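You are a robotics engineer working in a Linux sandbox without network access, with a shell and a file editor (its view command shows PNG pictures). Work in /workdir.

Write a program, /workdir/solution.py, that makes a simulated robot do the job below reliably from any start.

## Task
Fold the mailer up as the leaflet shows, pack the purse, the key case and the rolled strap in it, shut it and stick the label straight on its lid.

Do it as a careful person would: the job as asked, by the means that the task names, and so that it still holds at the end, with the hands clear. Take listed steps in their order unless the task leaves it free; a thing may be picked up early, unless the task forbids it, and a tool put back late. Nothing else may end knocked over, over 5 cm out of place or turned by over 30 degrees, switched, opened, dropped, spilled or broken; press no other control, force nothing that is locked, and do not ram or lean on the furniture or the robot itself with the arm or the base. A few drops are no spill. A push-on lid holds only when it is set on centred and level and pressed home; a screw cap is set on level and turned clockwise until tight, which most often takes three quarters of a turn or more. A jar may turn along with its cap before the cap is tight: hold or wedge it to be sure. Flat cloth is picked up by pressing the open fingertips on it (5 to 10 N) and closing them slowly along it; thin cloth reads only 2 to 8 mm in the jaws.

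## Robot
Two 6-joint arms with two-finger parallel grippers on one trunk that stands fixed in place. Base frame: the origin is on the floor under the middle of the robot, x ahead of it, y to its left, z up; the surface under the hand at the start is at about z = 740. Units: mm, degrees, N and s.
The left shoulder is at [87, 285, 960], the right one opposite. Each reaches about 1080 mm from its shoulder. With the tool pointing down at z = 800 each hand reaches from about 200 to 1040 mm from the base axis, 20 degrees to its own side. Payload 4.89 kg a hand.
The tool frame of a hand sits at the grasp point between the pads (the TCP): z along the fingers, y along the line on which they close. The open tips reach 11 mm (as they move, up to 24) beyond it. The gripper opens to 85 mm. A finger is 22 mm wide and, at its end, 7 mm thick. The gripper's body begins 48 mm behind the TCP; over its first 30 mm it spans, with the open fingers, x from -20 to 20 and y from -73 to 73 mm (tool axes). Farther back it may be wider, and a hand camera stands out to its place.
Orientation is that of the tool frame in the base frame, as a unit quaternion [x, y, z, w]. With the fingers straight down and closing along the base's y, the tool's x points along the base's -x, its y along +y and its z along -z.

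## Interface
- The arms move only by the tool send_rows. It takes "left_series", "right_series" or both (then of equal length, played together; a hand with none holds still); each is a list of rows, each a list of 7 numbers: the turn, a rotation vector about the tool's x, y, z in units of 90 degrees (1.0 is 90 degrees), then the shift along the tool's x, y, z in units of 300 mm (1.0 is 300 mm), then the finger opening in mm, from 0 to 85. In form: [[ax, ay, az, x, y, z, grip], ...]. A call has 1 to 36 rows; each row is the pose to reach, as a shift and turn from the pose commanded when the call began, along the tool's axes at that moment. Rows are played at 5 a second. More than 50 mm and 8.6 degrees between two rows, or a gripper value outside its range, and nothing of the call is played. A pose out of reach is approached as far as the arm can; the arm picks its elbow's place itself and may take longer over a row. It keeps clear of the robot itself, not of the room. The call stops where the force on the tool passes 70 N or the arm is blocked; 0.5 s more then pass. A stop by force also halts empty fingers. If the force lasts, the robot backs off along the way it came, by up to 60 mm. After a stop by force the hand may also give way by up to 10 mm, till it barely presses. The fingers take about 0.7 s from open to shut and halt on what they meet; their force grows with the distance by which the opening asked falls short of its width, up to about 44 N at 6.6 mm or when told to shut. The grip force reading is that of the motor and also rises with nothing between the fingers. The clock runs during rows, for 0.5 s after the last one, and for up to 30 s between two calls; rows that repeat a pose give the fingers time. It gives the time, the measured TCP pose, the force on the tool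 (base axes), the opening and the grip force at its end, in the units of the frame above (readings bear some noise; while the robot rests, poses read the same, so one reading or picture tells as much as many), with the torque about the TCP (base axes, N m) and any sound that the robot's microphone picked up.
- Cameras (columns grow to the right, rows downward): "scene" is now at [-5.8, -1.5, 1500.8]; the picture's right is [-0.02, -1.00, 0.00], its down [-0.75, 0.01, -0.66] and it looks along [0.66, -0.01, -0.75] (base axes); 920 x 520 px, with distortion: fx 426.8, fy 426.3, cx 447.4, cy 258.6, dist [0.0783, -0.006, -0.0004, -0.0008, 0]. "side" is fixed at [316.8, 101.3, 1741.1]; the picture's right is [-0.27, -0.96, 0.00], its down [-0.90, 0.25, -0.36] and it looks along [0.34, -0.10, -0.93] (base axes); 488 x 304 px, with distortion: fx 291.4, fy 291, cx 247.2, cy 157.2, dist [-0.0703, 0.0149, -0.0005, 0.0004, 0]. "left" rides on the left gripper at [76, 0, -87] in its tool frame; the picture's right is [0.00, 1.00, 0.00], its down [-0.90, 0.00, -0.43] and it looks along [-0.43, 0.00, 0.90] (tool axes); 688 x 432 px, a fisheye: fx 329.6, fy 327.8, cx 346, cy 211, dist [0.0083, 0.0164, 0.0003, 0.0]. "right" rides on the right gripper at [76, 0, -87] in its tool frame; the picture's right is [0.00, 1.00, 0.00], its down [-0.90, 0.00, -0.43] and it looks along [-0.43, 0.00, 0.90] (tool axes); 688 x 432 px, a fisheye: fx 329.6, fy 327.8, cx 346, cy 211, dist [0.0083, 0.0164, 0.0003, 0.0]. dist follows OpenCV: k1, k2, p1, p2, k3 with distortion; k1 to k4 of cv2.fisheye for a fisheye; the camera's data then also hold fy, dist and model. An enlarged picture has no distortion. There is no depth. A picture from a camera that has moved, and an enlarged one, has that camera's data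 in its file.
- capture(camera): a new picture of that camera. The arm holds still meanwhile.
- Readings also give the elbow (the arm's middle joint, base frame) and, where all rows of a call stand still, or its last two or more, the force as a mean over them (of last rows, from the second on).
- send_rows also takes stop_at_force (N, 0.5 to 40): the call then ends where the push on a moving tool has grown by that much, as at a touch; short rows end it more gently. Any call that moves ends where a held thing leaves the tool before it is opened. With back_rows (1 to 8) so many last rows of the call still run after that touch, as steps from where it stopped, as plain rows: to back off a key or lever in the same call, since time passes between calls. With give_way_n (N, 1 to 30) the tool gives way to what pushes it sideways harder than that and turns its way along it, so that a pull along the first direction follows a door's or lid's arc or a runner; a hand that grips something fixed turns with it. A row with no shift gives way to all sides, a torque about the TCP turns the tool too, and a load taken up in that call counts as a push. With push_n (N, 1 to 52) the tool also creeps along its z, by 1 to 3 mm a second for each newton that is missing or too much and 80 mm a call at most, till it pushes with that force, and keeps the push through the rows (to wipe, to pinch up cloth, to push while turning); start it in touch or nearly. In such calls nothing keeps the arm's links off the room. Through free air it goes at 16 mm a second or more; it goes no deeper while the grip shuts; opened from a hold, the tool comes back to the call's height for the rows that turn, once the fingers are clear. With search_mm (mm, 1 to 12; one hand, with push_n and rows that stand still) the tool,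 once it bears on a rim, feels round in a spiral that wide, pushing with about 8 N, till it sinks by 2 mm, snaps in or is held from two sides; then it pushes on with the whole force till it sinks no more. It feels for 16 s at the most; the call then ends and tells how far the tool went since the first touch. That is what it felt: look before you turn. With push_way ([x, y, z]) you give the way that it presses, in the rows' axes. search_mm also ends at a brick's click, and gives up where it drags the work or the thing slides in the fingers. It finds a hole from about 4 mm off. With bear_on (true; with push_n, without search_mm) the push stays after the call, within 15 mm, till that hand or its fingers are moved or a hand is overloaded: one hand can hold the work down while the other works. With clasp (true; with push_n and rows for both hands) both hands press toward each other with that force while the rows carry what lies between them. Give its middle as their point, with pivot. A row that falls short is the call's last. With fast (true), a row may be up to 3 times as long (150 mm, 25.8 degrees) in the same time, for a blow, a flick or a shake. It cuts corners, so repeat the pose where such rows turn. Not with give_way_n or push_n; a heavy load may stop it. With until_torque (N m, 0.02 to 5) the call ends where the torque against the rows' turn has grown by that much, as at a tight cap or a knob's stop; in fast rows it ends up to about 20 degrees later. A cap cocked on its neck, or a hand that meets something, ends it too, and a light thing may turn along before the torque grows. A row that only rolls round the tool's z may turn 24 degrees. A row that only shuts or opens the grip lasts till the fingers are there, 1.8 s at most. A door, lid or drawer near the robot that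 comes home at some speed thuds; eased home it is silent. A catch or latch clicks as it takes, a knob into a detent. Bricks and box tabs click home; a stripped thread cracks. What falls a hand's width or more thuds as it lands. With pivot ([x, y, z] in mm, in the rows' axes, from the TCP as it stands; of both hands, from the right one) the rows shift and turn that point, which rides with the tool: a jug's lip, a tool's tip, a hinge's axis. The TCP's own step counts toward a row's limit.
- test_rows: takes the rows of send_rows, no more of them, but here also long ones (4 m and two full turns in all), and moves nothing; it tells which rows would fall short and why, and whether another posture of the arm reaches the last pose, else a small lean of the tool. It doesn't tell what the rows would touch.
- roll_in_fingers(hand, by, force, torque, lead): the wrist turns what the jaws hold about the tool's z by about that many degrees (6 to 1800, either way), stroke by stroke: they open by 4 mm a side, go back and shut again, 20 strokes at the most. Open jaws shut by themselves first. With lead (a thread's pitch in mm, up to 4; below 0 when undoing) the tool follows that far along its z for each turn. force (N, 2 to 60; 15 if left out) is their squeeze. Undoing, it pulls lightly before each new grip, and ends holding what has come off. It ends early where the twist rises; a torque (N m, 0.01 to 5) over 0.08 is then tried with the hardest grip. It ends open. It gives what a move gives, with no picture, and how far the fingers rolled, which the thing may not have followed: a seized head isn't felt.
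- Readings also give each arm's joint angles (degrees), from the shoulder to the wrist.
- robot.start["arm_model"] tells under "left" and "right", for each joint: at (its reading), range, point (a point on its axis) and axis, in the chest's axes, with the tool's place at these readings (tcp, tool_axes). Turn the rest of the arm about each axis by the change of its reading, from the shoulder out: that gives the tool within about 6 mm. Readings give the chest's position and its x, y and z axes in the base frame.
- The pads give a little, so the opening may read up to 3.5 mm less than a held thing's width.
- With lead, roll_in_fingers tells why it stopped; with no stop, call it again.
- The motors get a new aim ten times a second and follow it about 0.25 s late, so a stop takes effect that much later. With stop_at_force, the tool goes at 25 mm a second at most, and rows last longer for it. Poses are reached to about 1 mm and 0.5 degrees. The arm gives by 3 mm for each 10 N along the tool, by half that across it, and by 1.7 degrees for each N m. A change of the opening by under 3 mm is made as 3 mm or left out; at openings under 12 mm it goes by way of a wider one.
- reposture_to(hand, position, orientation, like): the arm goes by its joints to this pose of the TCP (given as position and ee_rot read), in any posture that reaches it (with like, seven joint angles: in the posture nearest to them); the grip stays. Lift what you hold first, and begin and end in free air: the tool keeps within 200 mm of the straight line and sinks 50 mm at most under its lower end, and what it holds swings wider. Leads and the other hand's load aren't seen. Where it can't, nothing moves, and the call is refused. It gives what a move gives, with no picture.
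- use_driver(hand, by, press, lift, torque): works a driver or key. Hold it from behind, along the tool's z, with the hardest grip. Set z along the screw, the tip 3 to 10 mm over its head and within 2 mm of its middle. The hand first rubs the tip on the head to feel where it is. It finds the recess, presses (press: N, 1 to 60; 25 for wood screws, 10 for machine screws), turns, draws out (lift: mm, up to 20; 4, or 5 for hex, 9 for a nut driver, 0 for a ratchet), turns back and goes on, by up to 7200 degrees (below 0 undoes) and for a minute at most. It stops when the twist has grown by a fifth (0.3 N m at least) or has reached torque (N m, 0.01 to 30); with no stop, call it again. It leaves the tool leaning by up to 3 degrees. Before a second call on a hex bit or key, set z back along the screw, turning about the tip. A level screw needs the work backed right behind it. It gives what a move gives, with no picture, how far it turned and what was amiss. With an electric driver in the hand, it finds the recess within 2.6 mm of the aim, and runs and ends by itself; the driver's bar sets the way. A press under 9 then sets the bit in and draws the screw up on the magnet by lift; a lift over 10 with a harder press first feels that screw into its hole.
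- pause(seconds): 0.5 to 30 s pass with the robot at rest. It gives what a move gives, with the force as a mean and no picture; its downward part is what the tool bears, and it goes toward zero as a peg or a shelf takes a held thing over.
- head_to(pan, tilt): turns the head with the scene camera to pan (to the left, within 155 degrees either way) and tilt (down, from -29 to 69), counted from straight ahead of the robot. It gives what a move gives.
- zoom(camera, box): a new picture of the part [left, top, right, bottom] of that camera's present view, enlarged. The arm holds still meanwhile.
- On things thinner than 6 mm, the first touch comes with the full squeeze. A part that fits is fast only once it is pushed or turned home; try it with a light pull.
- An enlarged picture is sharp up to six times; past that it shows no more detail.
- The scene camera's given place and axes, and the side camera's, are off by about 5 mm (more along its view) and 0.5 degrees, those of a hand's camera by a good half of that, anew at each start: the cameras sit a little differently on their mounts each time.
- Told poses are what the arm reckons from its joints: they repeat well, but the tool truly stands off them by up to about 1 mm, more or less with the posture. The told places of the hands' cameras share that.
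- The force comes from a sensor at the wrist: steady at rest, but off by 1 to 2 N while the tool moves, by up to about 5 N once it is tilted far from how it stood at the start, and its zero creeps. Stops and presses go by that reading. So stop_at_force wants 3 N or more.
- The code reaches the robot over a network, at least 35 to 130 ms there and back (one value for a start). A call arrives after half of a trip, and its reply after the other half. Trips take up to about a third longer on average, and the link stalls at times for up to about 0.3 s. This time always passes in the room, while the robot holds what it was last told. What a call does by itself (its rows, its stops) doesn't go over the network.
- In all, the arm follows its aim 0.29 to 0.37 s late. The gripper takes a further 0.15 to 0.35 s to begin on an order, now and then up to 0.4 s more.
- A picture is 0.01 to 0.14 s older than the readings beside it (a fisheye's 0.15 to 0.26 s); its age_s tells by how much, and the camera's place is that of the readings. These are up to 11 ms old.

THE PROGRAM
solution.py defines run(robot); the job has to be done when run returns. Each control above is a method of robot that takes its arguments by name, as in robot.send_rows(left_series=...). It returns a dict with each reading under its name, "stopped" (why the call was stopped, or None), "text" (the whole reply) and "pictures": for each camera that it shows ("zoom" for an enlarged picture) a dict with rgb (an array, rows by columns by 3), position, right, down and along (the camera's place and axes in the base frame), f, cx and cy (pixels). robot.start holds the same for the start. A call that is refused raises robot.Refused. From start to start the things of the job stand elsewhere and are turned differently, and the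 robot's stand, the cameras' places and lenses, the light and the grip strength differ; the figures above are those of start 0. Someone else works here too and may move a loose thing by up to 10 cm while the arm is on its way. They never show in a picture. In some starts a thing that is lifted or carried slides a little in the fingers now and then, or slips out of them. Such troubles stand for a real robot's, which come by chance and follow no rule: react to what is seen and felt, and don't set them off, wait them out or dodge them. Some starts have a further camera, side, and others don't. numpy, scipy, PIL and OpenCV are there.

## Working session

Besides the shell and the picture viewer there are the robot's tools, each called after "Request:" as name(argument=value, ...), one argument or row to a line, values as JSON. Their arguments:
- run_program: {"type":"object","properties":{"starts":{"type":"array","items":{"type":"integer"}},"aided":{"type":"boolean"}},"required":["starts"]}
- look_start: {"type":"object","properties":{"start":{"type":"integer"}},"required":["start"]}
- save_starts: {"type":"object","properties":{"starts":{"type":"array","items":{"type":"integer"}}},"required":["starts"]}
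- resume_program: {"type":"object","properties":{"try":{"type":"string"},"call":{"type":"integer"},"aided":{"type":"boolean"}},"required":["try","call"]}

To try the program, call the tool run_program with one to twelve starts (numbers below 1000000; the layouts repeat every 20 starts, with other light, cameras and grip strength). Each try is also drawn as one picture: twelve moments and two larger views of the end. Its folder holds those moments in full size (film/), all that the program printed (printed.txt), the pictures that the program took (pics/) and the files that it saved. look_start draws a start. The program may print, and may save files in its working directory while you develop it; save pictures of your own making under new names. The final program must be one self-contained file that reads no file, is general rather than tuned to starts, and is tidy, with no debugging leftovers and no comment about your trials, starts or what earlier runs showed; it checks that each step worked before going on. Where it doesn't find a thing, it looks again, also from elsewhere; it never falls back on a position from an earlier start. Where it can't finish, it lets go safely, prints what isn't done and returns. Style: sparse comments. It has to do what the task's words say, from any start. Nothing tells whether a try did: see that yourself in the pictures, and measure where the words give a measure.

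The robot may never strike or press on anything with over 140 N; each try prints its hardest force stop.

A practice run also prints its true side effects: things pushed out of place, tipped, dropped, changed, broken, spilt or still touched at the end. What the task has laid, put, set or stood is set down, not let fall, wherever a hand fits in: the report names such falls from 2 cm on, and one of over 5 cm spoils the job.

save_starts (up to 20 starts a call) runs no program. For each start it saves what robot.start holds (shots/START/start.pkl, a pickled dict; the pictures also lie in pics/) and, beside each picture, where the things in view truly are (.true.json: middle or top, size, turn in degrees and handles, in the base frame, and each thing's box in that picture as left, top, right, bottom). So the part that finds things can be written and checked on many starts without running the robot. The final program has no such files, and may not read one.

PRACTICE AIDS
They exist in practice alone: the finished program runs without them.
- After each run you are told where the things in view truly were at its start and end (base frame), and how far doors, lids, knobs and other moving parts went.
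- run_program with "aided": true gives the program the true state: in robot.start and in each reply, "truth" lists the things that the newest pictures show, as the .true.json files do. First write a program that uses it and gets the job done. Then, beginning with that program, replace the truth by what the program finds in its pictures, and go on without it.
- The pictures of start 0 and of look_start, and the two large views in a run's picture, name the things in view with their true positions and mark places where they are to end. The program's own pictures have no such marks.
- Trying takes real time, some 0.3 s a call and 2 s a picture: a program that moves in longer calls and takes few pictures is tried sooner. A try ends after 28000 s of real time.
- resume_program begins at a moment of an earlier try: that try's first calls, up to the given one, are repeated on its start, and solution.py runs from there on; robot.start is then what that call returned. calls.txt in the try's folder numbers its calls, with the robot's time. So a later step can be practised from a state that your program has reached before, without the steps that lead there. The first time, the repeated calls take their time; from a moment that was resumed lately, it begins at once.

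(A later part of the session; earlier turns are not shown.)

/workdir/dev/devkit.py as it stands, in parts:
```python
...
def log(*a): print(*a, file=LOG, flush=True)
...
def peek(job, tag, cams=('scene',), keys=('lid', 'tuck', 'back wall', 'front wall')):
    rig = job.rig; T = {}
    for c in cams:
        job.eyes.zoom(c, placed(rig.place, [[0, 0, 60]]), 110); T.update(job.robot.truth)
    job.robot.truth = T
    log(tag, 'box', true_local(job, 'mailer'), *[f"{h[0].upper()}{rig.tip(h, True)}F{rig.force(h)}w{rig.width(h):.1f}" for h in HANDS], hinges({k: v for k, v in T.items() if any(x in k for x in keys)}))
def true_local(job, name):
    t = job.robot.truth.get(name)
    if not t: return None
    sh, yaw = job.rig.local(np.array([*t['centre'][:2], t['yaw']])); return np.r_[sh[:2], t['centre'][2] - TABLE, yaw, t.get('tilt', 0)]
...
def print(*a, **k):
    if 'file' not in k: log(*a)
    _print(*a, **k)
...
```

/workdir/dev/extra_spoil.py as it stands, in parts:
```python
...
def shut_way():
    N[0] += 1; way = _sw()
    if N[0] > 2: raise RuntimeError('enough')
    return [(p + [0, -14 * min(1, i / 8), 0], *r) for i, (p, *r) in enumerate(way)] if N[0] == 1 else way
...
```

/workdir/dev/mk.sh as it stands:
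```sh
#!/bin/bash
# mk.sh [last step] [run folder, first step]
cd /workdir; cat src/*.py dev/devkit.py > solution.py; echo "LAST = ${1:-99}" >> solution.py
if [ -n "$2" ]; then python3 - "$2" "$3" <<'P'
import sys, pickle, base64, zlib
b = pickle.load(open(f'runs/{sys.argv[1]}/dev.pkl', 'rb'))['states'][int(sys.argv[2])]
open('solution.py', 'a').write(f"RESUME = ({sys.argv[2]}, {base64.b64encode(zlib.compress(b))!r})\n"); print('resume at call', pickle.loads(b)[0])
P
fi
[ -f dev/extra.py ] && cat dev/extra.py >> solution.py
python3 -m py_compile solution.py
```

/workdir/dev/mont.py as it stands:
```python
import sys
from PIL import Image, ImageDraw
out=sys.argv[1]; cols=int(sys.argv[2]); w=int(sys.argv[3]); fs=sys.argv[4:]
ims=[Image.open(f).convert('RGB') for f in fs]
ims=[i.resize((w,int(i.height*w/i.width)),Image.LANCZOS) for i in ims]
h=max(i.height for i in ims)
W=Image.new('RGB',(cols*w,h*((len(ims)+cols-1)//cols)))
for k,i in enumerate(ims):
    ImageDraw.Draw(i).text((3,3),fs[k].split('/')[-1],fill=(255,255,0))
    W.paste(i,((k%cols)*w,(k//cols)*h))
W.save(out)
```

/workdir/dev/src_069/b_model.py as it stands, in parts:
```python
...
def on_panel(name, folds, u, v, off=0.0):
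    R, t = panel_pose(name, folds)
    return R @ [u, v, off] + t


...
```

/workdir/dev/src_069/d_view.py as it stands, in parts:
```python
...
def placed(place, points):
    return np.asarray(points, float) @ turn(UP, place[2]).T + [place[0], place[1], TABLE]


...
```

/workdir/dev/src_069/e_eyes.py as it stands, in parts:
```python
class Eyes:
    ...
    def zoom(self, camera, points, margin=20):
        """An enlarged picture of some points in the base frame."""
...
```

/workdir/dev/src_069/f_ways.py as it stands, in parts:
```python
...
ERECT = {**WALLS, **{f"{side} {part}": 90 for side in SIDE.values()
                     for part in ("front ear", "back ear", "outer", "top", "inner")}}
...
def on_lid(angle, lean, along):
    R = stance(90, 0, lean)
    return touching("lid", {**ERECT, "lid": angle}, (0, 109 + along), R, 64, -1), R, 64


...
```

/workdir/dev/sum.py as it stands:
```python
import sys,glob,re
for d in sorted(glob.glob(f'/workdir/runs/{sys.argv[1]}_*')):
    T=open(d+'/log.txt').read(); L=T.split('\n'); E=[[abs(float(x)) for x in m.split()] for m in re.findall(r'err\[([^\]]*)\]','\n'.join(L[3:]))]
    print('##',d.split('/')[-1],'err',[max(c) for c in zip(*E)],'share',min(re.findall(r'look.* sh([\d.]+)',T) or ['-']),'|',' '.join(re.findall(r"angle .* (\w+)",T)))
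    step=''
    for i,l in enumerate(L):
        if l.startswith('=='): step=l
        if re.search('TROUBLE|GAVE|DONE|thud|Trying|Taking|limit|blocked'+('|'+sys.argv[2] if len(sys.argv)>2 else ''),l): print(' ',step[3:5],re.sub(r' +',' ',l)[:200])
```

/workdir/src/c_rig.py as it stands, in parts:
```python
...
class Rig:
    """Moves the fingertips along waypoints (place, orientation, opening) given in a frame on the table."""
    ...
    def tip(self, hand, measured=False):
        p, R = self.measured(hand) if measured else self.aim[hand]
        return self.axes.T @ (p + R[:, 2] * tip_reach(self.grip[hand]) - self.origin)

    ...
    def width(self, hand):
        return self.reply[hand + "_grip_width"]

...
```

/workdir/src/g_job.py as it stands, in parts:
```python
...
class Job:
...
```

Request:
run_program(
  starts=[3004,7013,9015,11018,12019,13000],
  aided=true,
)

```text
start 3004: the program ran to its end; ended at 640 s after 262 calls; force stops 0; side effects: none; picture: runs/076_start3004/film.png
truly, at the start (base frame, mm): mailer middle [619.0, 61.0, 741.0], turned -128.0 degrees; purse middle [660.0, 383.0, 758.0], turned -84.0 degrees; mailer inside top [622.0, 58.0, 743.0], turned -128.0 degrees; key case middle [745.0, 384.0, 758.0], turned -95.0 degrees; rolled strap middle [830.0, 385.0, 759.0], turned 90.0 degrees; label middle [576.0, -242.0, 815.0], turned -90.0 degrees; mailer right outer wall middle [544.0, -35.0, 741.0], turned to -0.0 degrees (shut 90.0, open 0.0); mailer right wall top middle [525.0, -59.0, 741.0], turned to 0.0 degrees (shut 90.0, open 0.0); mailer right back ear middle [612.0, -78.0, 741.0], turned to 0.0 degrees (shut 90.0, open 0.0); mailer right inner wall middle [507.0, -83.0, 741.0], turned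 to 0.0 degrees (shut 90.0, open 0.0); mailer right front ear middle [486.0, 20.0, 741.0], turned to -0.0 degrees (shut 90.0, open 0.0); mailer back wall middle [683.0, 11.0, 741.0], turned to -0.0 degrees (shut 90.0, open 0.0); mailer right lid wing middle [684.0, -119.0, 741.0], turned to 0.0 degrees (shut 90.0, open 0.0); mailer front wall middle [554.0, 111.0, 741.0], turned to 0.0 degrees (shut 90.0, open 0.0); label feeder middle [636.0, -241.0, 777.0], turned -90.0 degrees; order board middle [745.0, 384.0, 744.0], turned -90.0 degrees
truly, at the end (base frame, mm): mailer middle [497.0, 5.0, 741.0], turned -90.0 degrees; purse middle [481.0, 44.0, 752.0], turned -1.0 degrees; mailer inside top [501.0, 5.0, 743.0], turned -90.0 degrees; key case middle [532.0, 6.0, 752.0], turned -90.0 degrees; rolled strap middle [481.0, -30.0, 753.0], turned 90.0 degrees; label middle [498.0, -16.0, 796.0], turned -90.0 degrees; label feeder middle [636.0, -241.0, 777.0], turned -90.0 degrees; order board middle [745.0, 384.0, 744.0], turned -90.0 degrees; mailer left wall top middle [496.0, 96.0, 796.0], turned to 92.1 degrees (shut 90.0, open 0.0); mailer right wall top middle [497.0, -85.0, 796.0], turned to 93.4 degrees (shut 90.0, open 0.0); flannel middle [796.0, 595.0, 761.0], its own corners [[817.0, 584.0, 741.0], [721.0, 617.0, 741.0], [852.0, 522.0, 769.0], [926.0, 538.0, 745.0]], 25% lying open; mailer left outer wall middle [496.0, 99.0, 769.0], turned to 89.5 degrees (shut 90.0, open 0.0); mailer left back ear middle [526.0, 96.0, 767.0], turned to 89.5 degrees (shut 90.0, open 0.0); mailer left inner wall middle [496.0, 92.0, 769.0], turned to 87.1 degrees (shut 90.0, open 0.0)
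truly, parts that move: mailer right outer wall turns from 90 (shut) to 0 (open) degrees: -0 at the start, -0 to 90.4 on the way, 89.5 at the end; mailer right wall top turns from 90 (shut) to 0 (open) degrees: 0 at the start, 0 to 94.7 on the way, 93.4 at the end; mailer right back ear turns from 90 (shut) to 0 (open) degrees: 0 at the start, -27.6 to 89.9 on the way, 89.5 at the end; mailer right inner wall turns from 90 (shut) to 0 (open) degrees: 0 at the start, 0 to 109.8 on the way, 85.8 at the end; mailer right front ear turns from 90 (shut) to 0 (open) degrees: -0 at the start, -21.5 to 89.9 on the way, 89.5 at the end; mailer back wall turns from 90 (shut) to 0 (open) degrees: -0 at the start, -0 to 147.6 on the way, 91 at the end; mailer right lid wing turns from 90 (shut) to 0 (open) degrees: 0 at the start, 0 to 162.8 on the way, 94.2 at the end; mailer front wall turns from 90 (shut) to 0 (open) degrees: 0 at the start, 0 to 143.9 on the way, 89.4 at the end

start 7013: the program ran to its end; ended at 632 s after 271 calls; force stops 0; side effects: parcel label is still touched; parcel lid is still touched; picture: runs/076_start7013/film.png
truly, at the start (base frame, mm): mailer middle [625.0, -47.0, 741.0], turned -78.0 degrees; purse middle [792.0, 372.0, 758.0], turned 100.0 degrees; mailer inside top [629.0, -46.0, 743.0], turned -78.0 degrees; key case middle [708.0, 366.0, 758.0], turned 89.0 degrees; rolled strap middle [623.0, 361.0, 759.0], turned -86.0 degrees; label middle [719.0, -238.0, 815.0], turned -126.0 degrees; mailer right outer wall middle [649.0, -165.0, 741.0], turned to -0.0 degrees (shut 90.0, open 0.0); mailer right front ear middle [569.0, -174.0, 741.0], turned to -0.0 degrees (shut 90.0, open 0.0); mailer right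 wall top middle [656.0, -195.0, 741.0], turned to 0.0 degrees (shut 90.0, open 0.0); mailer front wall middle [545.0, -63.0, 741.0], turned to 0.0 degrees (shut 90.0, open 0.0); mailer right inner wall middle [662.0, -225.0, 741.0], turned to 0.0 degrees (shut 90.0, open 0.0); mailer right back ear middle [726.0, -142.0, 741.0], turned to 0.0 degrees (shut 90.0, open 0.0); mailer back wall middle [705.0, -30.0, 741.0], turned to -0.0 degrees (shut 90.0, open 0.0); label feeder middle [768.0, -273.0, 777.0], turned -126.0 degrees; mailer right lid wing middle [804.0, -114.0, 741.0], turned to 0.0 degrees (shut 90.0, open 0.0); mailer left front ear middle [523.0, 48.0, 741.0], turned to -0.0 degrees (shut 90.0, open 0.0)
truly, at the end (base frame, mm): mailer middle [540.0, -421.0, 974.0], turned -87.0 degrees; purse middle [519.0, -433.0, 979.0], turned -180.0 degrees; key case middle [575.0, -462.0, 954.0], turned 89.0 degrees; rolled strap middle [518.0, -473.0, 948.0], turned -76.0 degrees; label middle [539.0, -427.0, 1045.0], turned -180.0 degrees; mailer left wall top middle [537.0, -386.0, 1074.0], turned to 90.6 degrees (shut 90.0, open 0.0); mailer left lid wing middle [537.0, -380.0, 1051.0], turned to 93.9 degrees (shut 90.0, open 0.0); mailer left inner wall middle [537.0, -372.0, 1050.0], turned to 88.7 degrees (shut 90.0, open 0.0); mailer left outer wall middle [536.0, -366.0, 1054.0], turned to 89.5 degrees (shut 90.0, open 0.0); mailer left back ear middle [566.0, -367.0, 1051.0], turned to 89.5 degrees (shut 90.0, open 0.0); mailer left front ear middle [506.0, -369.0, 1051.0], turned to 89.5 degrees (shut 90.0, open 0.0); mailer lid middle [541.0, -455.0, 1016.0], turned to 90.3 degrees (shut 90.0, open 0.0); mailer back wall middle [593.0, -437.0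, 997.0], turned to 90.8 degrees (shut 90.0, open 0.0); mailer tuck flap middle [489.0, -441.0, 996.0], turned to 89.2 degrees (shut 90.0, open 0.0); mailer front wall middle [486.0, -440.0, 994.0], turned to 89.5 degrees (shut 90.0, open 0.0); mailer right lid wing middle [543.0, -507.0, 949.0], turned to 88.6 degrees (shut 90.0, open 0.0)
truly, parts that move: mailer right outer wall turns from 90 (shut) to 0 (open) degrees: -0 at the start, -0 to 90.5 on the way, 89.5 at the end; mailer right front ear turns from 90 (shut) to 0 (open) degrees: -0 at the start, -20.5 to 90.4 on the way, 89.5 at the end; mailer right wall top turns from 90 (shut) to 0 (open) degrees: 0 at the start, 0 to 94 on the way, 92.5 at the end; mailer front wall turns from 90 (shut) to 0 (open) degrees: 0 at the start, 0 to 143.6 on the way, 89.5 at the end; mailer right inner wall turns from 90 (shut) to 0 (open) degrees: 0 at the start, -0.1 to 110.7 on the way, 86.7 at the end; mailer right back ear turns from 90 (shut) to 0 (open) degrees: 0 at the start, -33.8 to 90.3 on the way, 89.5 at the end; mailer back wall turns from 90 (shut) to 0 (open) degrees: -0 at the start, -0 to 149.6 on the way, 90.8 at the end; mailer right lid wing turns from 90 (shut) to 0 (open) degrees: 0 at the start, 0 to 163.3 on the way, 88.6 at the end
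Trying to rub the label down: the mailer doesn't look as it should
Trying to rub the label down: the mailer doesn't look as it should
Trying to rub the label down: the mailer doesn't look as it should
Trying to rub the label down: the mailer doesn't look as it should

start 9015: the program ran to its end; ended at 626 s after 267 calls; force stops 0; side effects: none; picture: runs/076_start9015/film.png
truly, at the start (base frame, mm): mailer middle [632.0, 46.0, 741.0], turned -106.0 degrees; purse middle [711.0, 411.0, 758.0], turned 93.0 degrees; mailer inside top [636.0, 45.0, 743.0], turned -106.0 degrees; key case middle [626.0, 416.0, 758.0], turned 82.0 degrees; rolled strap middle [541.0, 421.0, 759.0], turned -93.0 degrees; label middle [670.0, -239.0, 815.0], turned -112.0 degrees; mailer right inner wall middle [582.0, -129.0, 741.0], turned to 0.0 degrees (shut 90.0, open 0.0); order board middle [626.0, 416.0, 744.0], turned 87.0 degrees; mailer right wall top middle [590.0, -100.0, 741.0], turned to 0.0 degrees (shut 90.0, open 0.0); mailer right outer wall middle [599.0, -70.0, 741.0], turned to -0.0 degrees (shut 90.0, open 0.0); mailer right front ear middle [524.0, -41.0, 741.0], turned to -0.0 degrees (shut 90.0, open 0.0); mailer right back ear middle [678.0, -85.0, 741.0], turned to 0.0 degrees (shut 90.0, open 0.0); label feeder middle [725.0, -262.0, 777.0], turned -112.0 degrees; mailer front wall middle [554.0, 68.0, 741.0], turned to 0.0 degrees (shut 90.0, open 0.0); mailer right lid wing middle [760.0, -97.0, 741.0], turned to 0.0 degrees (shut 90.0, open 0.0); mailer back wall middle [710.0, 23.0, 741.0], turned to -0.0 degrees (shut 90.0, open 0.0)
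truly, at the end (base frame, mm): mailer middle [549.0, 9.0, 741.0], turned -90.0 degrees; purse middle [535.0, 47.0, 752.0], turned -180.0 degrees; mailer inside top [553.0, 9.0, 743.0], turned -90.0 degrees; key case middle [583.0, 8.0, 752.0], turned 90.0 degrees; rolled strap middle [532.0, -26.0, 753.0], turned -94.0 degrees; label middle [548.0, -12.0, 796.0], turned -90.0 degrees; order board middle [626.0, 416.0, 744.0], turned 87.0 degrees; label feeder middle [725.0, -262.0, 777.0], turned -112.0 degrees; mailer left wall top middle [549.0, 99.0, 796.0], turned to 93.5 degrees (shut 90.0, open 0.0); mailer right wall top middle [549.0, -81.0, 797.0], turned to 88.8 degrees (shut 90.0, open 0.0); mailer left outer wall middle [549.0, 103.0, 769.0], turned to 89.5 degrees (shut 90.0, open 0.0); mailer left front ear middle [518.0, 99.0, 768.0], turned to 89.5 degrees (shut 90.0, open 0.0); mailer left inner wall middle [549.0, 95.0, 769.0], turned to 85.7 degrees (shut 90.0, open 0.0); mailer left back ear middle [579.0, 99.0, 767.0], turned to 89.5 degrees (shut 90.0, open 0.0); mailer left lid wing middle [549.0, 89.0, 774.0], turned to 94.9 degrees (shut 90.0, open 0.0)
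truly, parts that move: mailer right inner wall turns from 90 (shut) to 0 (open) degrees: 0 at the start, 0 to 109.7 on the way, 90.5 at the end; mailer right wall top turns from 90 (shut) to 0 (open) degrees: 0 at the start, 0 to 90 on the way, 88.8 at the end; mailer right outer wall turns from 90 (shut) to 0 (open) degrees: -0 at the start, -0 to 90.4 on the way, 89.5 at the end; mailer right front ear turns from 90 (shut) to 0 (open) degrees: -0 at the start, -21.6 to 90 on the way, 89.5 at the end; mailer right back ear turns from 90 (shut) to 0 (open) degrees: 0 at the start, -29.7 to 90 on the way, 89.5 at the end; mailer front wall turns from 90 (shut) to 0 (open) degrees: 0 at the start, 0 to 144 on the way, 89.4 at the end; mailer right lid wing turns from 90 (shut) to 0 (open) degrees: 0 at the start, 0 to 162.4 on the way, 93.9 at the end; mailer back wall turns from 90 (shut) to 0 (open) degrees: -0 at the start, -0 to 148.6 on the way, 91 at the end

start 11018: the program ran to its end; ended at 760 s after 308 calls; force stops 0; side effects: none; picture: runs/076_start11018/film.png
truly, at the start (base frame, mm): mailer middle [597.0, 71.0, 741.0], turned -84.0 degrees; purse middle [822.0, 329.0, 758.0], turned 74.0 degrees; mailer inside top [601.0, 71.0, 743.0], turned -84.0 degrees; key case middle [743.0, 361.0, 758.0], turned 63.0 degrees; rolled strap middle [665.0, 393.0, 759.0], turned -112.0 degrees; label middle [627.0, -300.0, 815.0], turned -91.0 degrees; mailer right inner wall middle [616.0, -110.0, 741.0], turned to 0.0 degrees (shut 90.0, open 0.0); mailer right wall top middle [613.0, -80.0, 741.0], turned to 0.0 degrees (shut 90.0, open 0.0); mailer right outer wall middle [610.0, -49.0, 741.0], turned to -0.0 degrees (shut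 90.0, open 0.0); mailer right back ear middle [688.0, -33.0, 741.0], turned to 0.0 degrees (shut 90.0, open 0.0); mailer right front ear middle [529.0, -50.0, 741.0], turned to -0.0 degrees (shut 90.0, open 0.0); mailer left inner wall middle [577.0, 252.0, 741.0], turned to 0.0 degrees (shut 90.0, open 0.0); label feeder middle [687.0, -302.0, 777.0], turned -91.0 degrees; order board middle [743.0, 361.0, 744.0], turned 68.0 degrees; mailer left wall top middle [581.0, 222.0, 741.0], turned to 0.0 degrees (shut 90.0, open 0.0); mailer right lid wing middle [769.0, -13.0, 741.0], turned to 0.0 degrees (shut 90.0, open 0.0)
truly, at the end (base frame, mm): mailer middle [478.0, 6.0, 741.0], turned -90.0 degrees; purse middle [464.0, 47.0, 752.0], turned -1.0 degrees; mailer inside top [482.0, 6.0, 743.0], turned -90.0 degrees; key case middle [513.0, 7.0, 752.0], turned 90.0 degrees; rolled strap middle [462.0, -31.0, 753.0], turned -113.0 degrees; label middle [480.0, -15.0, 796.0], turned -90.0 degrees; label feeder middle [687.0, -302.0, 777.0], turned -91.0 degrees; order board middle [743.0, 361.0, 744.0], turned 68.0 degrees; mailer left wall top middle [479.0, 96.0, 797.0], turned to 86.4 degrees (shut 90.0, open 0.0); mailer right wall top middle [478.0, -84.0, 797.0], turned to 89.9 degrees (shut 90.0, open 0.0); flannel middle [796.0, 595.0, 761.0], its own corners [[817.0, 584.0, 741.0], [721.0, 617.0, 741.0], [852.0, 522.0, 769.0], [926.0, 538.0, 745.0]], 25% lying open; mailer left outer wall middle [479.0, 99.0, 769.0], turned to 89.5 degrees (shut 90.0, open 0.0); mailer left back ear middle [509.0, 96.0, 767.0], turned to 89.5 degrees (shut 90.0, open 0.0)
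truly, parts that move: mailer right inner wall turns from 90 (shut) to 0 (open) degrees: 0 at the start, -0.1 to 109.6 on the way, 89.4 at the end; mailer right wall top turns from 90 (shut) to 0 (open) degrees: 0 at the start, 0 to 90.9 on the way, 89.9 at the end; mailer right outer wall turns from 90 (shut) to 0 (open) degrees: -0 at the start, -0 to 90.4 on the way, 89.5 at the end; mailer right back ear turns from 90 (shut) to 0 (open) degrees: 0 at the start, -32.9 to 90 on the way, 89.5 at the end; mailer right front ear turns from 90 (shut) to 0 (open) degrees: -0 at the start, -20.9 to 90 on the way, 89.5 at the end; mailer left inner wall turns from 90 (shut) to 0 (open) degrees: 0 at the start, 0 to 110.2 on the way, 92.8 at the end; mailer left wall top turns from 90 (shut) to 0 (open) degrees: 0 at the start, -0.6 to 87.1 on the way, 86.4 at the end; mailer right lid wing turns from 90 (shut) to 0 (open) degrees: 0 at the start, 0 to 165.9 on the way, 95.9 at the end
Trying to shut the lid: the lid hasn't stayed down
Trying to shut the lid: the lid hasn't stayed down

start 12019: the program ran to its end; ended at 781 s after 361 calls; force stops 0; side effects: parcel label is still touched; picture: runs/076_start12019/film.png
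truly, at the start (base frame, mm): mailer middle [697.0, -22.0, 741.0], turned -123.0 degrees; purse middle [722.0, 445.0, 758.0], turned 176.0 degrees; mailer inside top [700.0, -24.0, 743.0], turned -123.0 degrees; key case middle [707.0, 361.0, 758.0], turned 165.0 degrees; rolled strap middle [692.0, 278.0, 759.0], turned -10.0 degrees; label middle [666.0, -299.0, 815.0], turned -126.0 degrees; mailer right front ear middle [568.0, -74.0, 741.0], turned to -0.0 degrees (shut 90.0, open 0.0); mailer right wall top middle [614.0, -150.0, 741.0], turned to 0.0 degrees (shut 90.0, open 0.0); mailer right inner wall middle [598.0, -175.0, 741.0], turned to 0.0 degrees (shut 90.0, open 0.0); mailer right outer wall middle [631.0, -124.0, 741.0], turned to -0.0 degrees (shut 90.0, open 0.0); mailer front wall middle [629.0, 22.0, 741.0], turned to 0.0 degrees (shut 90.0, open 0.0); order board middle [707.0, 361.0, 744.0], turned 170.0 degrees; mailer right back ear middle [702.0, -161.0, 741.0], turned to 0.0 degrees (shut 90.0, open 0.0); mailer back wall middle [765.0, -67.0, 741.0], turned to -0.0 degrees (shut 90.0, open 0.0); label feeder middle [715.0, -335.0, 777.0], turned -126.0 degrees; mailer right lid wing middle [778.0, -196.0, 741.0], turned to 0.0 degrees (shut 90.0, open 0.0)
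truly, at the end (base frame, mm): mailer middle [602.0, 7.0, 741.0], turned -88.0 degrees; purse middle [584.0, 47.0, 752.0], turned -178.0 degrees; mailer inside top [606.0, 7.0, 743.0], turned -88.0 degrees; key case middle [637.0, 9.0, 752.0], turned 92.0 degrees; rolled strap middle [588.0, -30.0, 753.0], turned -9.0 degrees; label middle [539.0, -421.0, 1069.0], turned -180.0 degrees; label feeder middle [715.0, -335.0, 777.0], turned -126.0 degrees; order board middle [707.0, 361.0, 744.0], turned 170.0 degrees; mailer left wall top middle [599.0, 97.0, 796.0], turned to 93.3 degrees (shut 90.0, open 0.0); mailer right wall top middle [605.0, -83.0, 796.0], turned to 92.3 degrees (shut 90.0, open 0.0); mailer left outer wall middle [599.0, 101.0, 769.0], turned to 89.5 degrees (shut 90.0, open 0.0); mailer left front ear middle [568.0, 96.0, 768.0], turned to 89.5 degrees (shut 90.0, open 0.0)
truly, parts that move: mailer right front ear turns from 90 (shut) to 0 (open) degrees: -0 at the start, -20.7 to 90 on the way, 89.5 at the end; mailer right wall top turns from 90 (shut) to 0 (open) degrees: 0 at the start, 0 to 94.1 on the way, 92.3 at the end; mailer right inner wall turns from 90 (shut) to 0 (open) degrees: 0 at the start, -0.1 to 111.4 on the way, 86.9 at the end; mailer right outer wall turns from 90 (shut) to 0 (open) degrees: -0 at the start, -0 to 90.4 on the way, 89.5 at the end; mailer front wall turns from 90 (shut) to 0 (open) degrees: 0 at the start, 0 to 143.7 on the way, 89.4 at the end; mailer right back ear turns from 90 (shut) to 0 (open) degrees: 0 at the start, -27.8 to 90 on the way, 89.5 at the end; mailer back wall turns from 90 (shut) to 0 (open) degrees: -0 at the start, -0 to 148.2 on the way, 91 at the end; mailer right lid wing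 turns from 90 (shut) to 0 (open) degrees: 0 at the start, 0 to 164 on the way, 94.6 at the end
Trying to rub the label down: the label isn't flat and straight
Trying to rub the label down: the label isn't flat and straight
Trying to rub the label down: the label isn't flat and straight
Trying to rub the label down: the label isn't flat and straight

start 13000: the program ran to its end; ended at 636 s after 254 calls; force stops 0; side effects: none; picture: runs/076_start13000/film.png
truly, at the start (base frame, mm): mailer middle [637.0, 42.0, 741.0], turned -81.0 degrees; purse middle [617.0, 347.0, 758.0], turned -77.0 degrees; mailer inside top [641.0, 43.0, 743.0], turned -81.0 degrees; key case middle [702.0, 357.0, 758.0], turned -88.0 degrees; rolled strap middle [786.0, 366.0, 759.0], turned 97.0 degrees; label middle [633.0, -272.0, 815.0], turned -82.0 degrees; mailer right front ear middle [575.0, -82.0, 741.0], turned to -0.0 degrees (shut 90.0, open 0.0); mailer right wall top middle [660.0, -108.0, 741.0], turned to 0.0 degrees (shut 90.0, open 0.0); mailer right outer wall middle [655.0, -77.0, 741.0], turned to -0.0 degrees (shut 90.0, open 0.0); mailer right inner wall middle [665.0, -138.0, 741.0], turned to 0.0 degrees (shut 90.0, open 0.0); mailer front wall middle [557.0, 30.0, 741.0], turned to -0.0 degrees (shut 90.0, open 0.0); label feeder middle [692.0, -263.0, 777.0], turned -82.0 degrees; mailer right back ear middle [734.0, -58.0, 741.0], turned to 0.0 degrees (shut 90.0, open 0.0); mailer back wall middle [718.0, 54.0, 741.0], turned to -0.0 degrees (shut 90.0, open 0.0); mailer left inner wall middle [610.0, 222.0, 741.0], turned to 0.0 degrees (shut 90.0, open 0.0); mailer left front ear middle [541.0, 142.0, 741.0], turned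 to -0.0 degrees (shut 90.0, open 0.0)
truly, at the end (base frame, mm): mailer middle [596.0, 5.0, 741.0], turned -91.0 degrees; purse middle [578.0, 43.0, 752.0], turned -1.0 degrees; mailer inside top [600.0, 5.0, 743.0], turned -91.0 degrees; key case middle [626.0, 6.0, 752.0], turned -92.0 degrees; rolled strap middle [581.0, -32.0, 753.0], turned 102.0 degrees; label middle [596.0, -15.0, 796.0], turned -91.0 degrees; label feeder middle [692.0, -263.0, 777.0], turned -82.0 degrees; order board middle [702.0, 357.0, 744.0], turned -83.0 degrees; mailer left wall top middle [596.0, 95.0, 796.0], turned to 93.3 degrees (shut 90.0, open 0.0); mailer right wall top middle [595.0, -85.0, 796.0], turned to 92.3 degrees (shut 90.0, open 0.0); mailer left outer wall middle [596.0, 98.0, 769.0], turned to 89.5 degrees (shut 90.0, open 0.0); mailer left front ear middle [566.0, 95.0, 768.0], turned to 89.5 degrees (shut 90.0, open 0.0)
truly, parts that move: mailer right front ear turns from 90 (shut) to 0 (open) degrees: -0 at the start, -21.8 to 90 on the way, 89.5 at the end; mailer right wall top turns from 90 (shut) to 0 (open) degrees: 0 at the start, 0 to 93.9 on the way, 92.3 at the end; mailer right outer wall turns from 90 (shut) to 0 (open) degrees: -0 at the start, -0 to 90.4 on the way, 89.5 at the end; mailer right inner wall turns from 90 (shut) to 0 (open) degrees: 0 at the start, -0.1 to 110 on the way, 86.9 at the end; mailer front wall turns from 90 (shut) to 0 (open) degrees: -0 at the start, -0 to 144.1 on the way, 89.4 at the end; mailer right back ear turns from 90 (shut) to 0 (open) degrees: 0 at the start, -37.9 to 90 on the way, 89.5 at the end; mailer back wall turns from 90 (shut) to 0 (open) degrees: -0 at the start, -0 to 150.6 on the way, 91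 at the end; mailer left inner wall turns from 90 (shut) to 0 (open) degrees: 0 at the start, 0 to 110.2 on the way, 86 at the end
```

```bash
cd /workdir; python3 dev/sum.py 076
```

```text
## 076_start11018 err [1.0, 2.2, 0.6] share 0.40 | 86 82 86 86 86 44 94 96 54 57 90
  20 Trying to shut the lid: the lid hasn't stayed down
  20 Trying to shut the lid: the lid hasn't stayed down
  22 DONE 758.9
## 076_start12019 err [1.2, 2.8, 0.5] share 0.57 | 86 84 86 84 86 42 94 96 84
  22 Trying to rub the label down: the label isn't flat and straight
  22 Trying to rub the label down: the label isn't flat and straight
  22 Trying to rub the label down: the label isn't flat and straight
  22 Trying to rub the label down: the label isn't flat and straight
  22 GAVE UP
## 076_start13000 err [0.7, 1.0, 0.5] share 0.56 | 86 82 84 82 86 42 94 96 90
  22 DONE 634.7
## 076_start3004 err [1.6, 1.8, 0.7] share 0.51 | 86 84 86 84 86 44 96 96 90
  22 DONE 639.4
## 076_start7013 err [430.7, 140.1, 38.2] share 0.00 | 86 82 86 86 86 42 96 96 90
  22 Trying to rub the label down: the mailer doesn't look as it should
  22 Trying to rub the label down: the mailer doesn't look as it should
  22 Trying to rub the label down: the mailer doesn't look as it should
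  22 Trying to rub the label down: the mailer doesn't look as it should
  22 GAVE UP
## 076_start9015 err [1.8, 1.9, 0.4] share 0.54 | 86 82 86 86 86 42 96 98 90
  22 DONE 624.9
```

```bash
cd /workdir && for s in 7013 12019 9015; do echo == $s; sed -n '/== 21/,$p' runs/076_start$s/log.txt | grep -E "label#|>" | head -5| cut -c1-130; grep -E "lay_label|take_label" runs/076_start$s/moves.txt | tail -13 | cut -c1-75; done
```

```text
== 7013
  label#217 left [1.  0.3] 0.8 sh0.90 true [20.8  3.  80.   0.8 33. ]
#212 t537 take_label:1224 R[-0. -8. 73.]F[ 1.7 -1.  -0.8]w30.4
#213 t539 take_label:1225 R[-0. -8. 79.]F[ 2.  -1.3 -0.8]w10.4
#214 t540 take_label:1226 R[-1. -8. 80.]F[ 1.6 -0.9 -1.2]w0.3
#215 t543 take_label:1227 R[ -1.  -9. 133.]F[ 1.7 -0.7 -1.4]w0.3
#216 t547 lay_label:1253 R[20. -4. 85.]F[ 1.2 -1.3 -0.6]w0.3 L[ 21.  46. 10
#218 t548 lay_label:1263 R[19. -4. 85.]F[ 1.  -1.6 -0.4]w0.3
#219 t551 lay_label:1267 R[19. -7. 66.]F[ 1.5 -1.9  0.1]w0.3
#220 t553 lay_label:1268 L[20. 11. 63.]F[-2.2 -1.1  2.5]w44.4
#221 t554 lay_label:1269 L[20. 11. 63.]F[-2.7 -3.3 10. ]w44.4
#222 t556 lay_label:1270 R[18. -9. 71.]F[ 1.  -1.6 -0.8]w10.0
#223 t558 lay_label:1271 R[ 19. -33.  74.]F[ 1.1 -1.4 -1. ]w10.0
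#224 t561 lay_label:1272 R[170. -39. 150.]F[-0.5  0.2  0.1]w0.3
#225 t562 lay_label:1273 L[20. 12. 72.]F[-2.  -1.1  1.8]w44.4
== 12019
  label#232 left [ 1.9 -1.8] -0.4 sh0.90 true [21.   1.  79.  -0.5 33. ]
  label#234 left [-0.4  0.5] 0.1 sh0.90 true [20.   3.  79.   0.5 33. ]
  label#265 scene [ 27.  -31.6] -1.2 sh0.11 true [432.6 -65.6 321.  -90.8   2. ]
  label#295 scene [ 25.  -31.5] -1.5 sh0.12 true [432.4 -71.4 320.  -89.7   2. ]
  label#325 scene [ 28.1 -31.7] 1.7 sh0.16 true [431.4 -66.7 319.  -89.5   1. ]
#228 t546 take_label:1225 R[-0. -8. 78.]F[ 0.7 -1.2 -0.3]w10.4
#229 t548 take_label:1226 R[-0. -8. 80.]F[ 0.5 -1.7  0. ]w0.4
#230 t551 take_label:1227 R[ -0. -10. 133.]F[ 0.5 -1.9 -0.2]w0.4
#231 t554 lay_label:1253 R[20. -6. 85.]F[-0.1 -1.6 -0.1]w0.4 L[ 20.  49. 10
#233 t556 lay_label:1263 R[18. -4. 85.]F[-0.5 -1.3 -0.5]w0.4
#235 t557 lay_label:1263 R[18. -4. 85.]F[-0.2 -1.1 -0.3]w0.4
#236 t560 lay_label:1267 R[18. -7. 66.]F[-0.1 -1.5 -0.2]w0.4
#237 t562 lay_label:1268 L[20. 14. 63.]F[-0.1 -1.1  0.4]w44.0
#238 t564 lay_label:1269 L[20. 14. 62.]F[-0.8 -3.3 10.3]w44.4
#239 t565 lay_label:1270 R[ 18. -10.  70.]F[-0.3 -1.2 -0.4]w10.0
#240 t567 lay_label:1271 R[ 19. -33.  73.]F[-0.4 -1.3  0.1]w10.0
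#241 t570 lay_label:1272 R[170. -40. 151.]F[ 0.4 -0.7 -0.4]w0.4
#242 t571 lay_label:1273 L[20. 13. 71.]F[ 0.2 -0.8 -0.1]w44.0
== 9015
  label#233 left [ 1.2 -2.6] -0.8 sh0.87 true [21.3  0.1 81.  -0.4 33. ]
  label#235 left [-0.4  1.1] 0.2 sh0.83 true [19.4  3.1 81.   0.6 33. ]
    #246 > stopped in row 3 (left hand): the held thing left the tool; the commanded pose is now the 
  label#267 scene [ 1.1 -0.5] -0.4 sh1.00 true [19.9 -2.  56.  -0.1  2. ]
#229 t554 take_label:1225 R[-1. -9. 79.]F[-0.3  1.5 -2.9]w9.9
#230 t556 take_label:1226 R[-1. -9. 80.]F[-0.3  1.9 -2.9]w0.4
#231 t559 take_label:1227 R[ -1. -10. 134.]F[-0.7  1.5 -3. ]w0.4
#232 t562 lay_label:1253 R[19. -7. 86.]F[ 0.5  1.  -1.4]w0.4 L[ 21.  44. 10
#234 t564 lay_label:1263 R[18. -4. 86.]F[ 1.4  0.9 -1.8]w0.4
#236 t566 lay_label:1263 R[19. -5. 86.]F[ 1.2  1.9 -1.6]w0.4
#237 t568 lay_label:1267 R[19. -7. 66.]F[ 1.1  1.3 -0.8]w0.4
#238 t570 lay_label:1268 L[20.  9. 63.]F[ 0.4 -2.   3.9]w44.4
#239 t572 lay_label:1269 L[20.  9. 62.]F[-0.1 -3.1  9.5]w44.4
#240 t574 lay_label:1270 R[ 19. -10.  71.]F[ 1.6  0.9 -1.5]w9.9
#241 t576 lay_label:1271 R[ 19. -34.  73.]F[ 0.7  1.5 -1.4]w9.9
#242 t578 lay_label:1272 R[170. -41. 151.]F[-0.6 -0.5  0.9]w0.0
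#243 t580 lay_label:1273 L[20.  9. 72.]F[ 0.7 -0.9  0.5]w44.4
```

```bash
cd /workdir && sed -n '/== 20/,/== 21/p' runs/076_start11018/log.txt | cut -c1-100; grep -E " shut:" runs/076_start11018/moves.txt | cut -c1-110; for s in 3004 7013 9015 12019 13000; do echo $s $(grep -E " shut:" runs/076_start$s/moves.txt | sed -n '2,5p' | sed 's/.*R\[/[/; s/w.*//; s/  */ /g'); done
cat > dev/extra.py <<'E'
_m2 = Rig.move; J = [None]
def move2(self, paths, **kw):
    out = _m2(self, paths, **kw)
    if J[0] and abs(self.place[1]) < 150 and self.tip('right')[2] < 79:
        J[0].eyes.zoom('right', placed(self.place, [[20, 0, 62]]), 40); log('   lab', true_local(J[0], 'label'), self.tip('right', True), self.width('right'), self.tip('left', True))
    return out
Rig.move = move2
_ll = Job.lay_label
def lay_label(self):
    J[0] = self; _ll(self); J[0] = None; peek(self, 'laid'); log(true_local(self, 'label')); raise RuntimeError('enough')
Job.lay_label = lay_label
E
dev/mk.sh 21 076_start7013 21
```

```text
== 20 shut the lid call 201 t505
  look#203 shut [510.1   7.7 -89.5] err[-0.7  2.1 -0.5] sh0.76 b~87 t~46  | lfe=90 liw=93 llw=93 low
    #210 > stopped in row 4 (right hand): the held thing left the tool; the commanded pose is now th
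  look#212 shut [504.8   7.2 -89.3] err[-0.2  1.8 -0.3] sh0.61  | lfe=90 liw=93 llw=93 low=90 lwt=86
  angle lid 54
Trying to shut the lid: the lid hasn't stayed down
  look#220 find_all [504.8   7.2 -89.3] err[-0.2  1.8 -0.3] sh0.42  | lbe=90 liw=93 llw=93 low=90 lw
  look#228 shut [505.2   6.8 -89.4] err[ 0.3  2.2 -0.4] sh0.40 b~88 t~44  | lfe=90 liw=93 llw=93 low
    #235 > stopped in row 4 (right hand): the held thing left the tool; the commanded pose is now th
  look#237 shut [489.    6.6 -90.1] err[ 0.4  2.  -0.1] sh0.64  | lfe=90 liw=93 llw=93 low=90 lwt=86
  angle lid 57
Trying to shut the lid: the lid hasn't stayed down
  look#245 find_all [489.    6.5 -90.1] err[ 0.5  2.  -0.1] sh0.43  | lbe=90 liw=93 llw=93 low=90 lw
  look#253 shut [489.2   6.7 -90. ] err[ 0.3  2.2 -0. ] sh0.55 b~88 t~44  | lfe=90 liw=93 llw=93 low
  look#261 shut [479.3   7.2 -90.2] err[-0.2  1.3 -0.2] sh0.55  | lfe=90 liw=93 llw=93 low=90 lwt=86
  angle lid 90
== 21 lay the label on the lid call 262 t675
#204 t518 shut:1181 R[ -0.  74. 204.]F[-0.2  0.5 -0.6]w40.3 L[-0. 60. 37.]F[ 1.5  2.  -2.1]w0.0
#205 t523 shut:1184 R[ -1. -13.  99.]F[ 0.5 -5.8  5.3]w41.6
#206 t525 shut:1187 R[  0. -23.  73.]F[ 0.1 -0.2  3. ]w42.5
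#207 t528 shut:1189 R[ -0. -39.  70.]F[-1.2 -0.1  2.3]w65.2
#208 t530 shut:1190 R[  0. -49.  45.]F[ 2.6 -3.3 17.3]w67.1
#211 t547 shut:1194 R[200. -80. 131.]F[-0.3 -0.1 -0.5]w0.0 L[-200.  -80.  130.]F[-0.2  0.1  0.4]w0.0
#229 t581 shut:1181 R[ -0.  73. 205.]F[-0.3  0.5 -0.8]w40.3 L[-1. 59. 33.]F[ 1.6  1.2 -1.3]w0.0
#230 t586 shut:1184 R[  0. -11.  98.]F[-0.7  0.1  0.6]w40.3
#231 t588 shut:1187 R[  1. -23.  74.]F[0.3 0.4 2.3]w40.3
#232 t591 shut:1189 R[  0. -39.  70.]F[-0.4  0.2  2.1]w65.2
#233 t594 shut:1190 R[ -0. -49.  46.]F[ 0.9  0.5 18.1]w70.0
#236 t610 shut:1194 R[200. -80. 130.]F[-0.5 -0.3 -0.4]w0.0 L[-200.  -80.  130.]F[0.2 0.1 0.2]w0.0
#254 t647 shut:1181 R[ -0.  74. 205.]F[-0.2  0.2 -0.5]w40.3 L[-2. 59. 34.]F[ 2.7  1.2 -1.3]w0.0
#255 t652 shut:1184 R[ -0. -13.  99.]F[-0.5 -4.1  3.9]w41.2
#256 t654 shut:1187 R[  1. -23.  74.]F[ 0.8 -0.4  3.3]w42.5
#257 t656 shut:1189 R[  0. -40.  70.]F[-0.8  0.9  3.2]w64.8
#258 t659 shut:1190 R[ -0. -50.  39.]F[ 0.5 -0.6  5.1]w64.8
#260 t675 shut:1194 R[201. -82. 130.]F[-0.8  0.1  0.1]w0.0 L[-201.  -81.  129.]F[ 0.1 -0.2  0.2]w0.0
3004 [ 0. -13. 100.]F[-0.5 -6.4 6.2] [ 1. -22. 74.]F[ 0.5 -1.2 5. ] [ 0. -38. 71.]F[0.2 0.6 3.7] [ 1. -49. 39.]F[ 0.5 -1.1 5.2]
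7013 [ -1. -14. 99.]F[-0. -5.8 5.4] [ -1. -23. 74.]F[ 0.3 -0.2 3.2] [ -1. -39. 71.]F[-0. -0.8 0.7] [ -1. -49. 39.]F[ 0.1 -0.3 2.4]
9015 [ -1. -12. 99.]F[ 0.5 -4.7 5.3] [ 0. -23. 74.]F[0.2 1.6 2.1] [ -0. -39. 70.]F[-0.4 0.9 0.7] [ -0. -49. 39.]F[0.7 1.4 3.2]
12019 [ -1. -13. 99.]F[ 0.2 -6.7 5.1] [ -0. -22. 73.]F[ 0. -0.5 3. ] [ 0. -39. 70.]F[0.1 0.1 2.4] [ -0. -50. 39.]F[0.9 0.1 5.1]
13000 [ -1. -13. 100.]F[-1.1 -4.3 5.1] [ -1. -24. 73.]F[ 1.3 -2.1 3.3] [ -1. -39. 71.]F[-0.5 1.5 3.6] [ -1. -50. 39.]F[0.3 0.5 5. ]
resume at call 204
```

```bash
cd /workdir && python3 - <<'E'
exec(open('dev/env.py').read())
def corners(p,R,g):
    out=[]
    for s in (1,-1):
        q=p+R[:,1]*s*g/2; out.append(q[1:])
    return out
for (p,R,g),lid in list(zip(shut_way(),np.r_[-3,0:71:5]))[-6:]:
    f,b=corners(p,R,g); print(lid,p[1:],'front',f,'back',b,'lid by back',round(90-np.degrees(np.arctan2(b[1]-56.5-1.6,54-b[0])),1))
for a in ((70,-22,66),(80,-24,70),(90,-26,72),(95,-26,72)):
    p,R,g=on_lid(*a); print(a,p[1:],*corners(p,R,g))
print(on_panel('lid',{**ERECT,'lid':70},0,109),on_panel('front',ERECT,0,-108.8))
for lid,t in ((55,116),(60,116),(63,116),(63,104),(66,102),(68,110),(76,102)): print(lid,t,on_panel('tuck',{**ERECT,'lid':lid,'tuck':t},0,262.1)[1:])
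E
```

```text
45 [-10.9 105.1] front [-30.9 105.1] back [  9.1 105.1] lid by back 43.7
50 [-11.3  97.6] front [-31.2  96.2] back [ 8.7 99. ] lid by back 48.0
55 [-13.2  91.5] front [-32.9  88.3] back [ 6.6 94.6] lid by back 52.4
60 [-15.9  85.2] front [-35.4  80.6] back [ 3.6 89.8] lid by back 57.9
65 [-19.2  78.7] front [-38.2  72.7] back [-0.1 84.8] lid by back 63.7
70 [-22.6  72. ] front [-41.1  64.5] back [-4.  79.5] lid by back 69.8
(70, -22, 66) [-39.4  69.3] [-69.1  57.3] [-9.7 81.3]
(80, -24, 70) [-46.5  57.6] [-75.8  44.6] [-17.3  70.6]
(90, -26, 72) [-49.6  44. ] [-78.4  29.9] [-20.9  58. ]
(95, -26, 72) [-49.6  37.4] [-78.4  23.4] [-20.8  51.5]
[ 0.  54.  56.5] [  0.  -54.   56.3]
55 116 [-39.3  68.6]
60 116 [-40.   60.4]
63 116 [-40.   55.5]
63 104 [-50.1  56.7]
66 102 [-51.6  51.6]
68 110 [-44.7  47.2]
76 102 [-49.2  33.3]
```

Request:
resume_program(
  try="076_start7013",
  call=204,
  aided=true,
)

```text
start 7013: the program ran to its end; ended at 564 s after 28 calls; force stops 0; side effects: none; picture: runs/077_start7013/film.png
truly, at the start (base frame, mm): mailer middle [625.0, -47.0, 741.0], turned -78.0 degrees; purse middle [792.0, 372.0, 758.0], turned 100.0 degrees; mailer inside top [629.0, -46.0, 743.0], turned -78.0 degrees; key case middle [708.0, 366.0, 758.0], turned 89.0 degrees; rolled strap middle [623.0, 361.0, 759.0], turned -86.0 degrees; label middle [719.0, -238.0, 815.0], turned -126.0 degrees; mailer right outer wall middle [649.0, -165.0, 741.0], turned to -0.0 degrees (shut 90.0, open 0.0); mailer right front ear middle [569.0, -174.0, 741.0], turned to -0.0 degrees (shut 90.0, open 0.0); mailer right wall top middle [656.0, -195.0, 741.0], turned to 0.0 degrees (shut 90.0, open 0.0); mailer front wall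 middle [545.0, -63.0, 741.0], turned to 0.0 degrees (shut 90.0, open 0.0); mailer right inner wall middle [662.0, -225.0, 741.0], turned to 0.0 degrees (shut 90.0, open 0.0); mailer right back ear middle [726.0, -142.0, 741.0], turned to 0.0 degrees (shut 90.0, open 0.0); mailer back wall middle [705.0, -30.0, 741.0], turned to -0.0 degrees (shut 90.0, open 0.0); label feeder middle [768.0, -273.0, 777.0], turned -126.0 degrees; mailer right lid wing middle [804.0, -114.0, 741.0], turned to 0.0 degrees (shut 90.0, open 0.0); mailer left front ear middle [523.0, 48.0, 741.0], turned to -0.0 degrees (shut 90.0, open 0.0)
truly, at the end (base frame, mm): mailer middle [546.0, 7.0, 741.0], turned -90.0 degrees; purse middle [528.0, 47.0, 752.0], turned 180.0 degrees; mailer inside top [550.0, 7.0, 743.0], turned -90.0 degrees; key case middle [581.0, 7.0, 752.0], turned 90.0 degrees; rolled strap middle [526.0, -29.0, 753.0], turned -86.0 degrees; label middle [545.0, -12.0, 796.0], turned -92.0 degrees; mailer lid middle [546.0, 7.0, 794.0], turned to 91.5 degrees (shut 90.0, open 0.0); mailer back wall middle [599.0, 7.0, 769.0], turned to 91.0 degrees (shut 90.0, open 0.0); mailer right wall top middle [546.0, -83.0, 796.0], turned to 92.5 degrees (shut 90.0, open 0.0); mailer right lid wing middle [547.0, -74.0, 774.0], turned to 94.6 degrees (shut 90.0, open 0.0); mailer right inner wall middle [546.0, -80.0, 769.0], turned to 86.7 degrees (shut 90.0, open 0.0); mailer right back ear middle [576.0, -83.0, 767.0], turned to 89.5 degrees (shut 90.0, open 0.0); mailer right outer wall middle [546.0, -87.0, 769.0], turned to 89.5 degrees (shut 90.0, open 0.0); mailer tuck flap middle [494.0, 7.0, 768.0], turned to 88.0 degrees (shut 90.0, open 0.0); mailer front wall middle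 [491.0, 7.0, 769.0], turned to 89.3 degrees (shut 90.0, open 0.0); mailer right front ear middle [515.0, -83.0, 768.0], turned to 89.5 degrees (shut 90.0, open 0.0)
truly, parts that move: mailer right outer wall turns from 90 (shut) to 0 (open) degrees: -0 at the start, -0 to 90.5 on the way, 89.5 at the end; mailer right front ear turns from 90 (shut) to 0 (open) degrees: -0 at the start, -20.5 to 90.4 on the way, 89.5 at the end; mailer right wall top turns from 90 (shut) to 0 (open) degrees: 0 at the start, 0 to 94 on the way, 92.5 at the end; mailer front wall turns from 90 (shut) to 0 (open) degrees: 0 at the start, 0 to 143.6 on the way, 89.3 at the end; mailer right inner wall turns from 90 (shut) to 0 (open) degrees: 0 at the start, -0.1 to 110.7 on the way, 86.7 at the end; mailer right back ear turns from 90 (shut) to 0 (open) degrees: 0 at the start, -33.8 to 90.3 on the way, 89.5 at the end; mailer back wall turns from 90 (shut) to 0 (open) degrees: -0 at the start, -0 to 149.6 on the way, 91 at the end; mailer right lid wing turns from 90 (shut) to 0 (open) degrees: 0 at the start, 0 to 163.3 on the way, 94.6 at the end
```

```bash
cd /workdir; grep -E "  lab|laid|^\[" runs/077_start7013/log.txt | cut -c1-130; python3 dev/mont.py pics/m.png 3 400 $(ls runs/077_start7013/pics/*zoom.png | tail -7 | head -6)
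```

```text
  label#217 left [ 0.1 -0.9] -0.0 sh0.90 true [19.8  2.  80.  -0.2 33. ]
   lab [19.8  2.  65.  -0.2 18. ] [19.8 -7.  66.8] 0.3 [ 20.6  46.5 105. ]
   lab [19.8  2.  65.  -0.2 24. ] [19.8 -7.  66.7] 0.3 [20.6 11.8 63.3]
   lab [19.8  3.  65.  -0.2 31. ] [19.9 -6.6 66.2] 0.3 [20.7 11.6 62.8]
   lab [19.7 -0.  65.  -1.2 21. ] [20.1 -9.4 70.9] 10.0 [20.6 12.  62.4]
   lab [19.7 -1.  56.  -2.2  2. ] [ 19.3 -33.2  73.7] 10.0 [20.6 12.2 62.3]
laid box [ 0.7  0.1  1.  -0.2  0. ] L[20.6 12.2 71.9]F[-1.6 -1.4  1.3]w44.0 R[169.7 -40.3 150.4]F[-0.4  0.1 -0.3]w0.0 bw=91 fw=89 
[19.7 -1.  56.  -2.2  3. ]
TROUBLE 231 RuntimeError('enough') ['  File "solution.py", line 1476, in lay_label', "    J[0] = self; _ll(self); J[0] = None; pee
```

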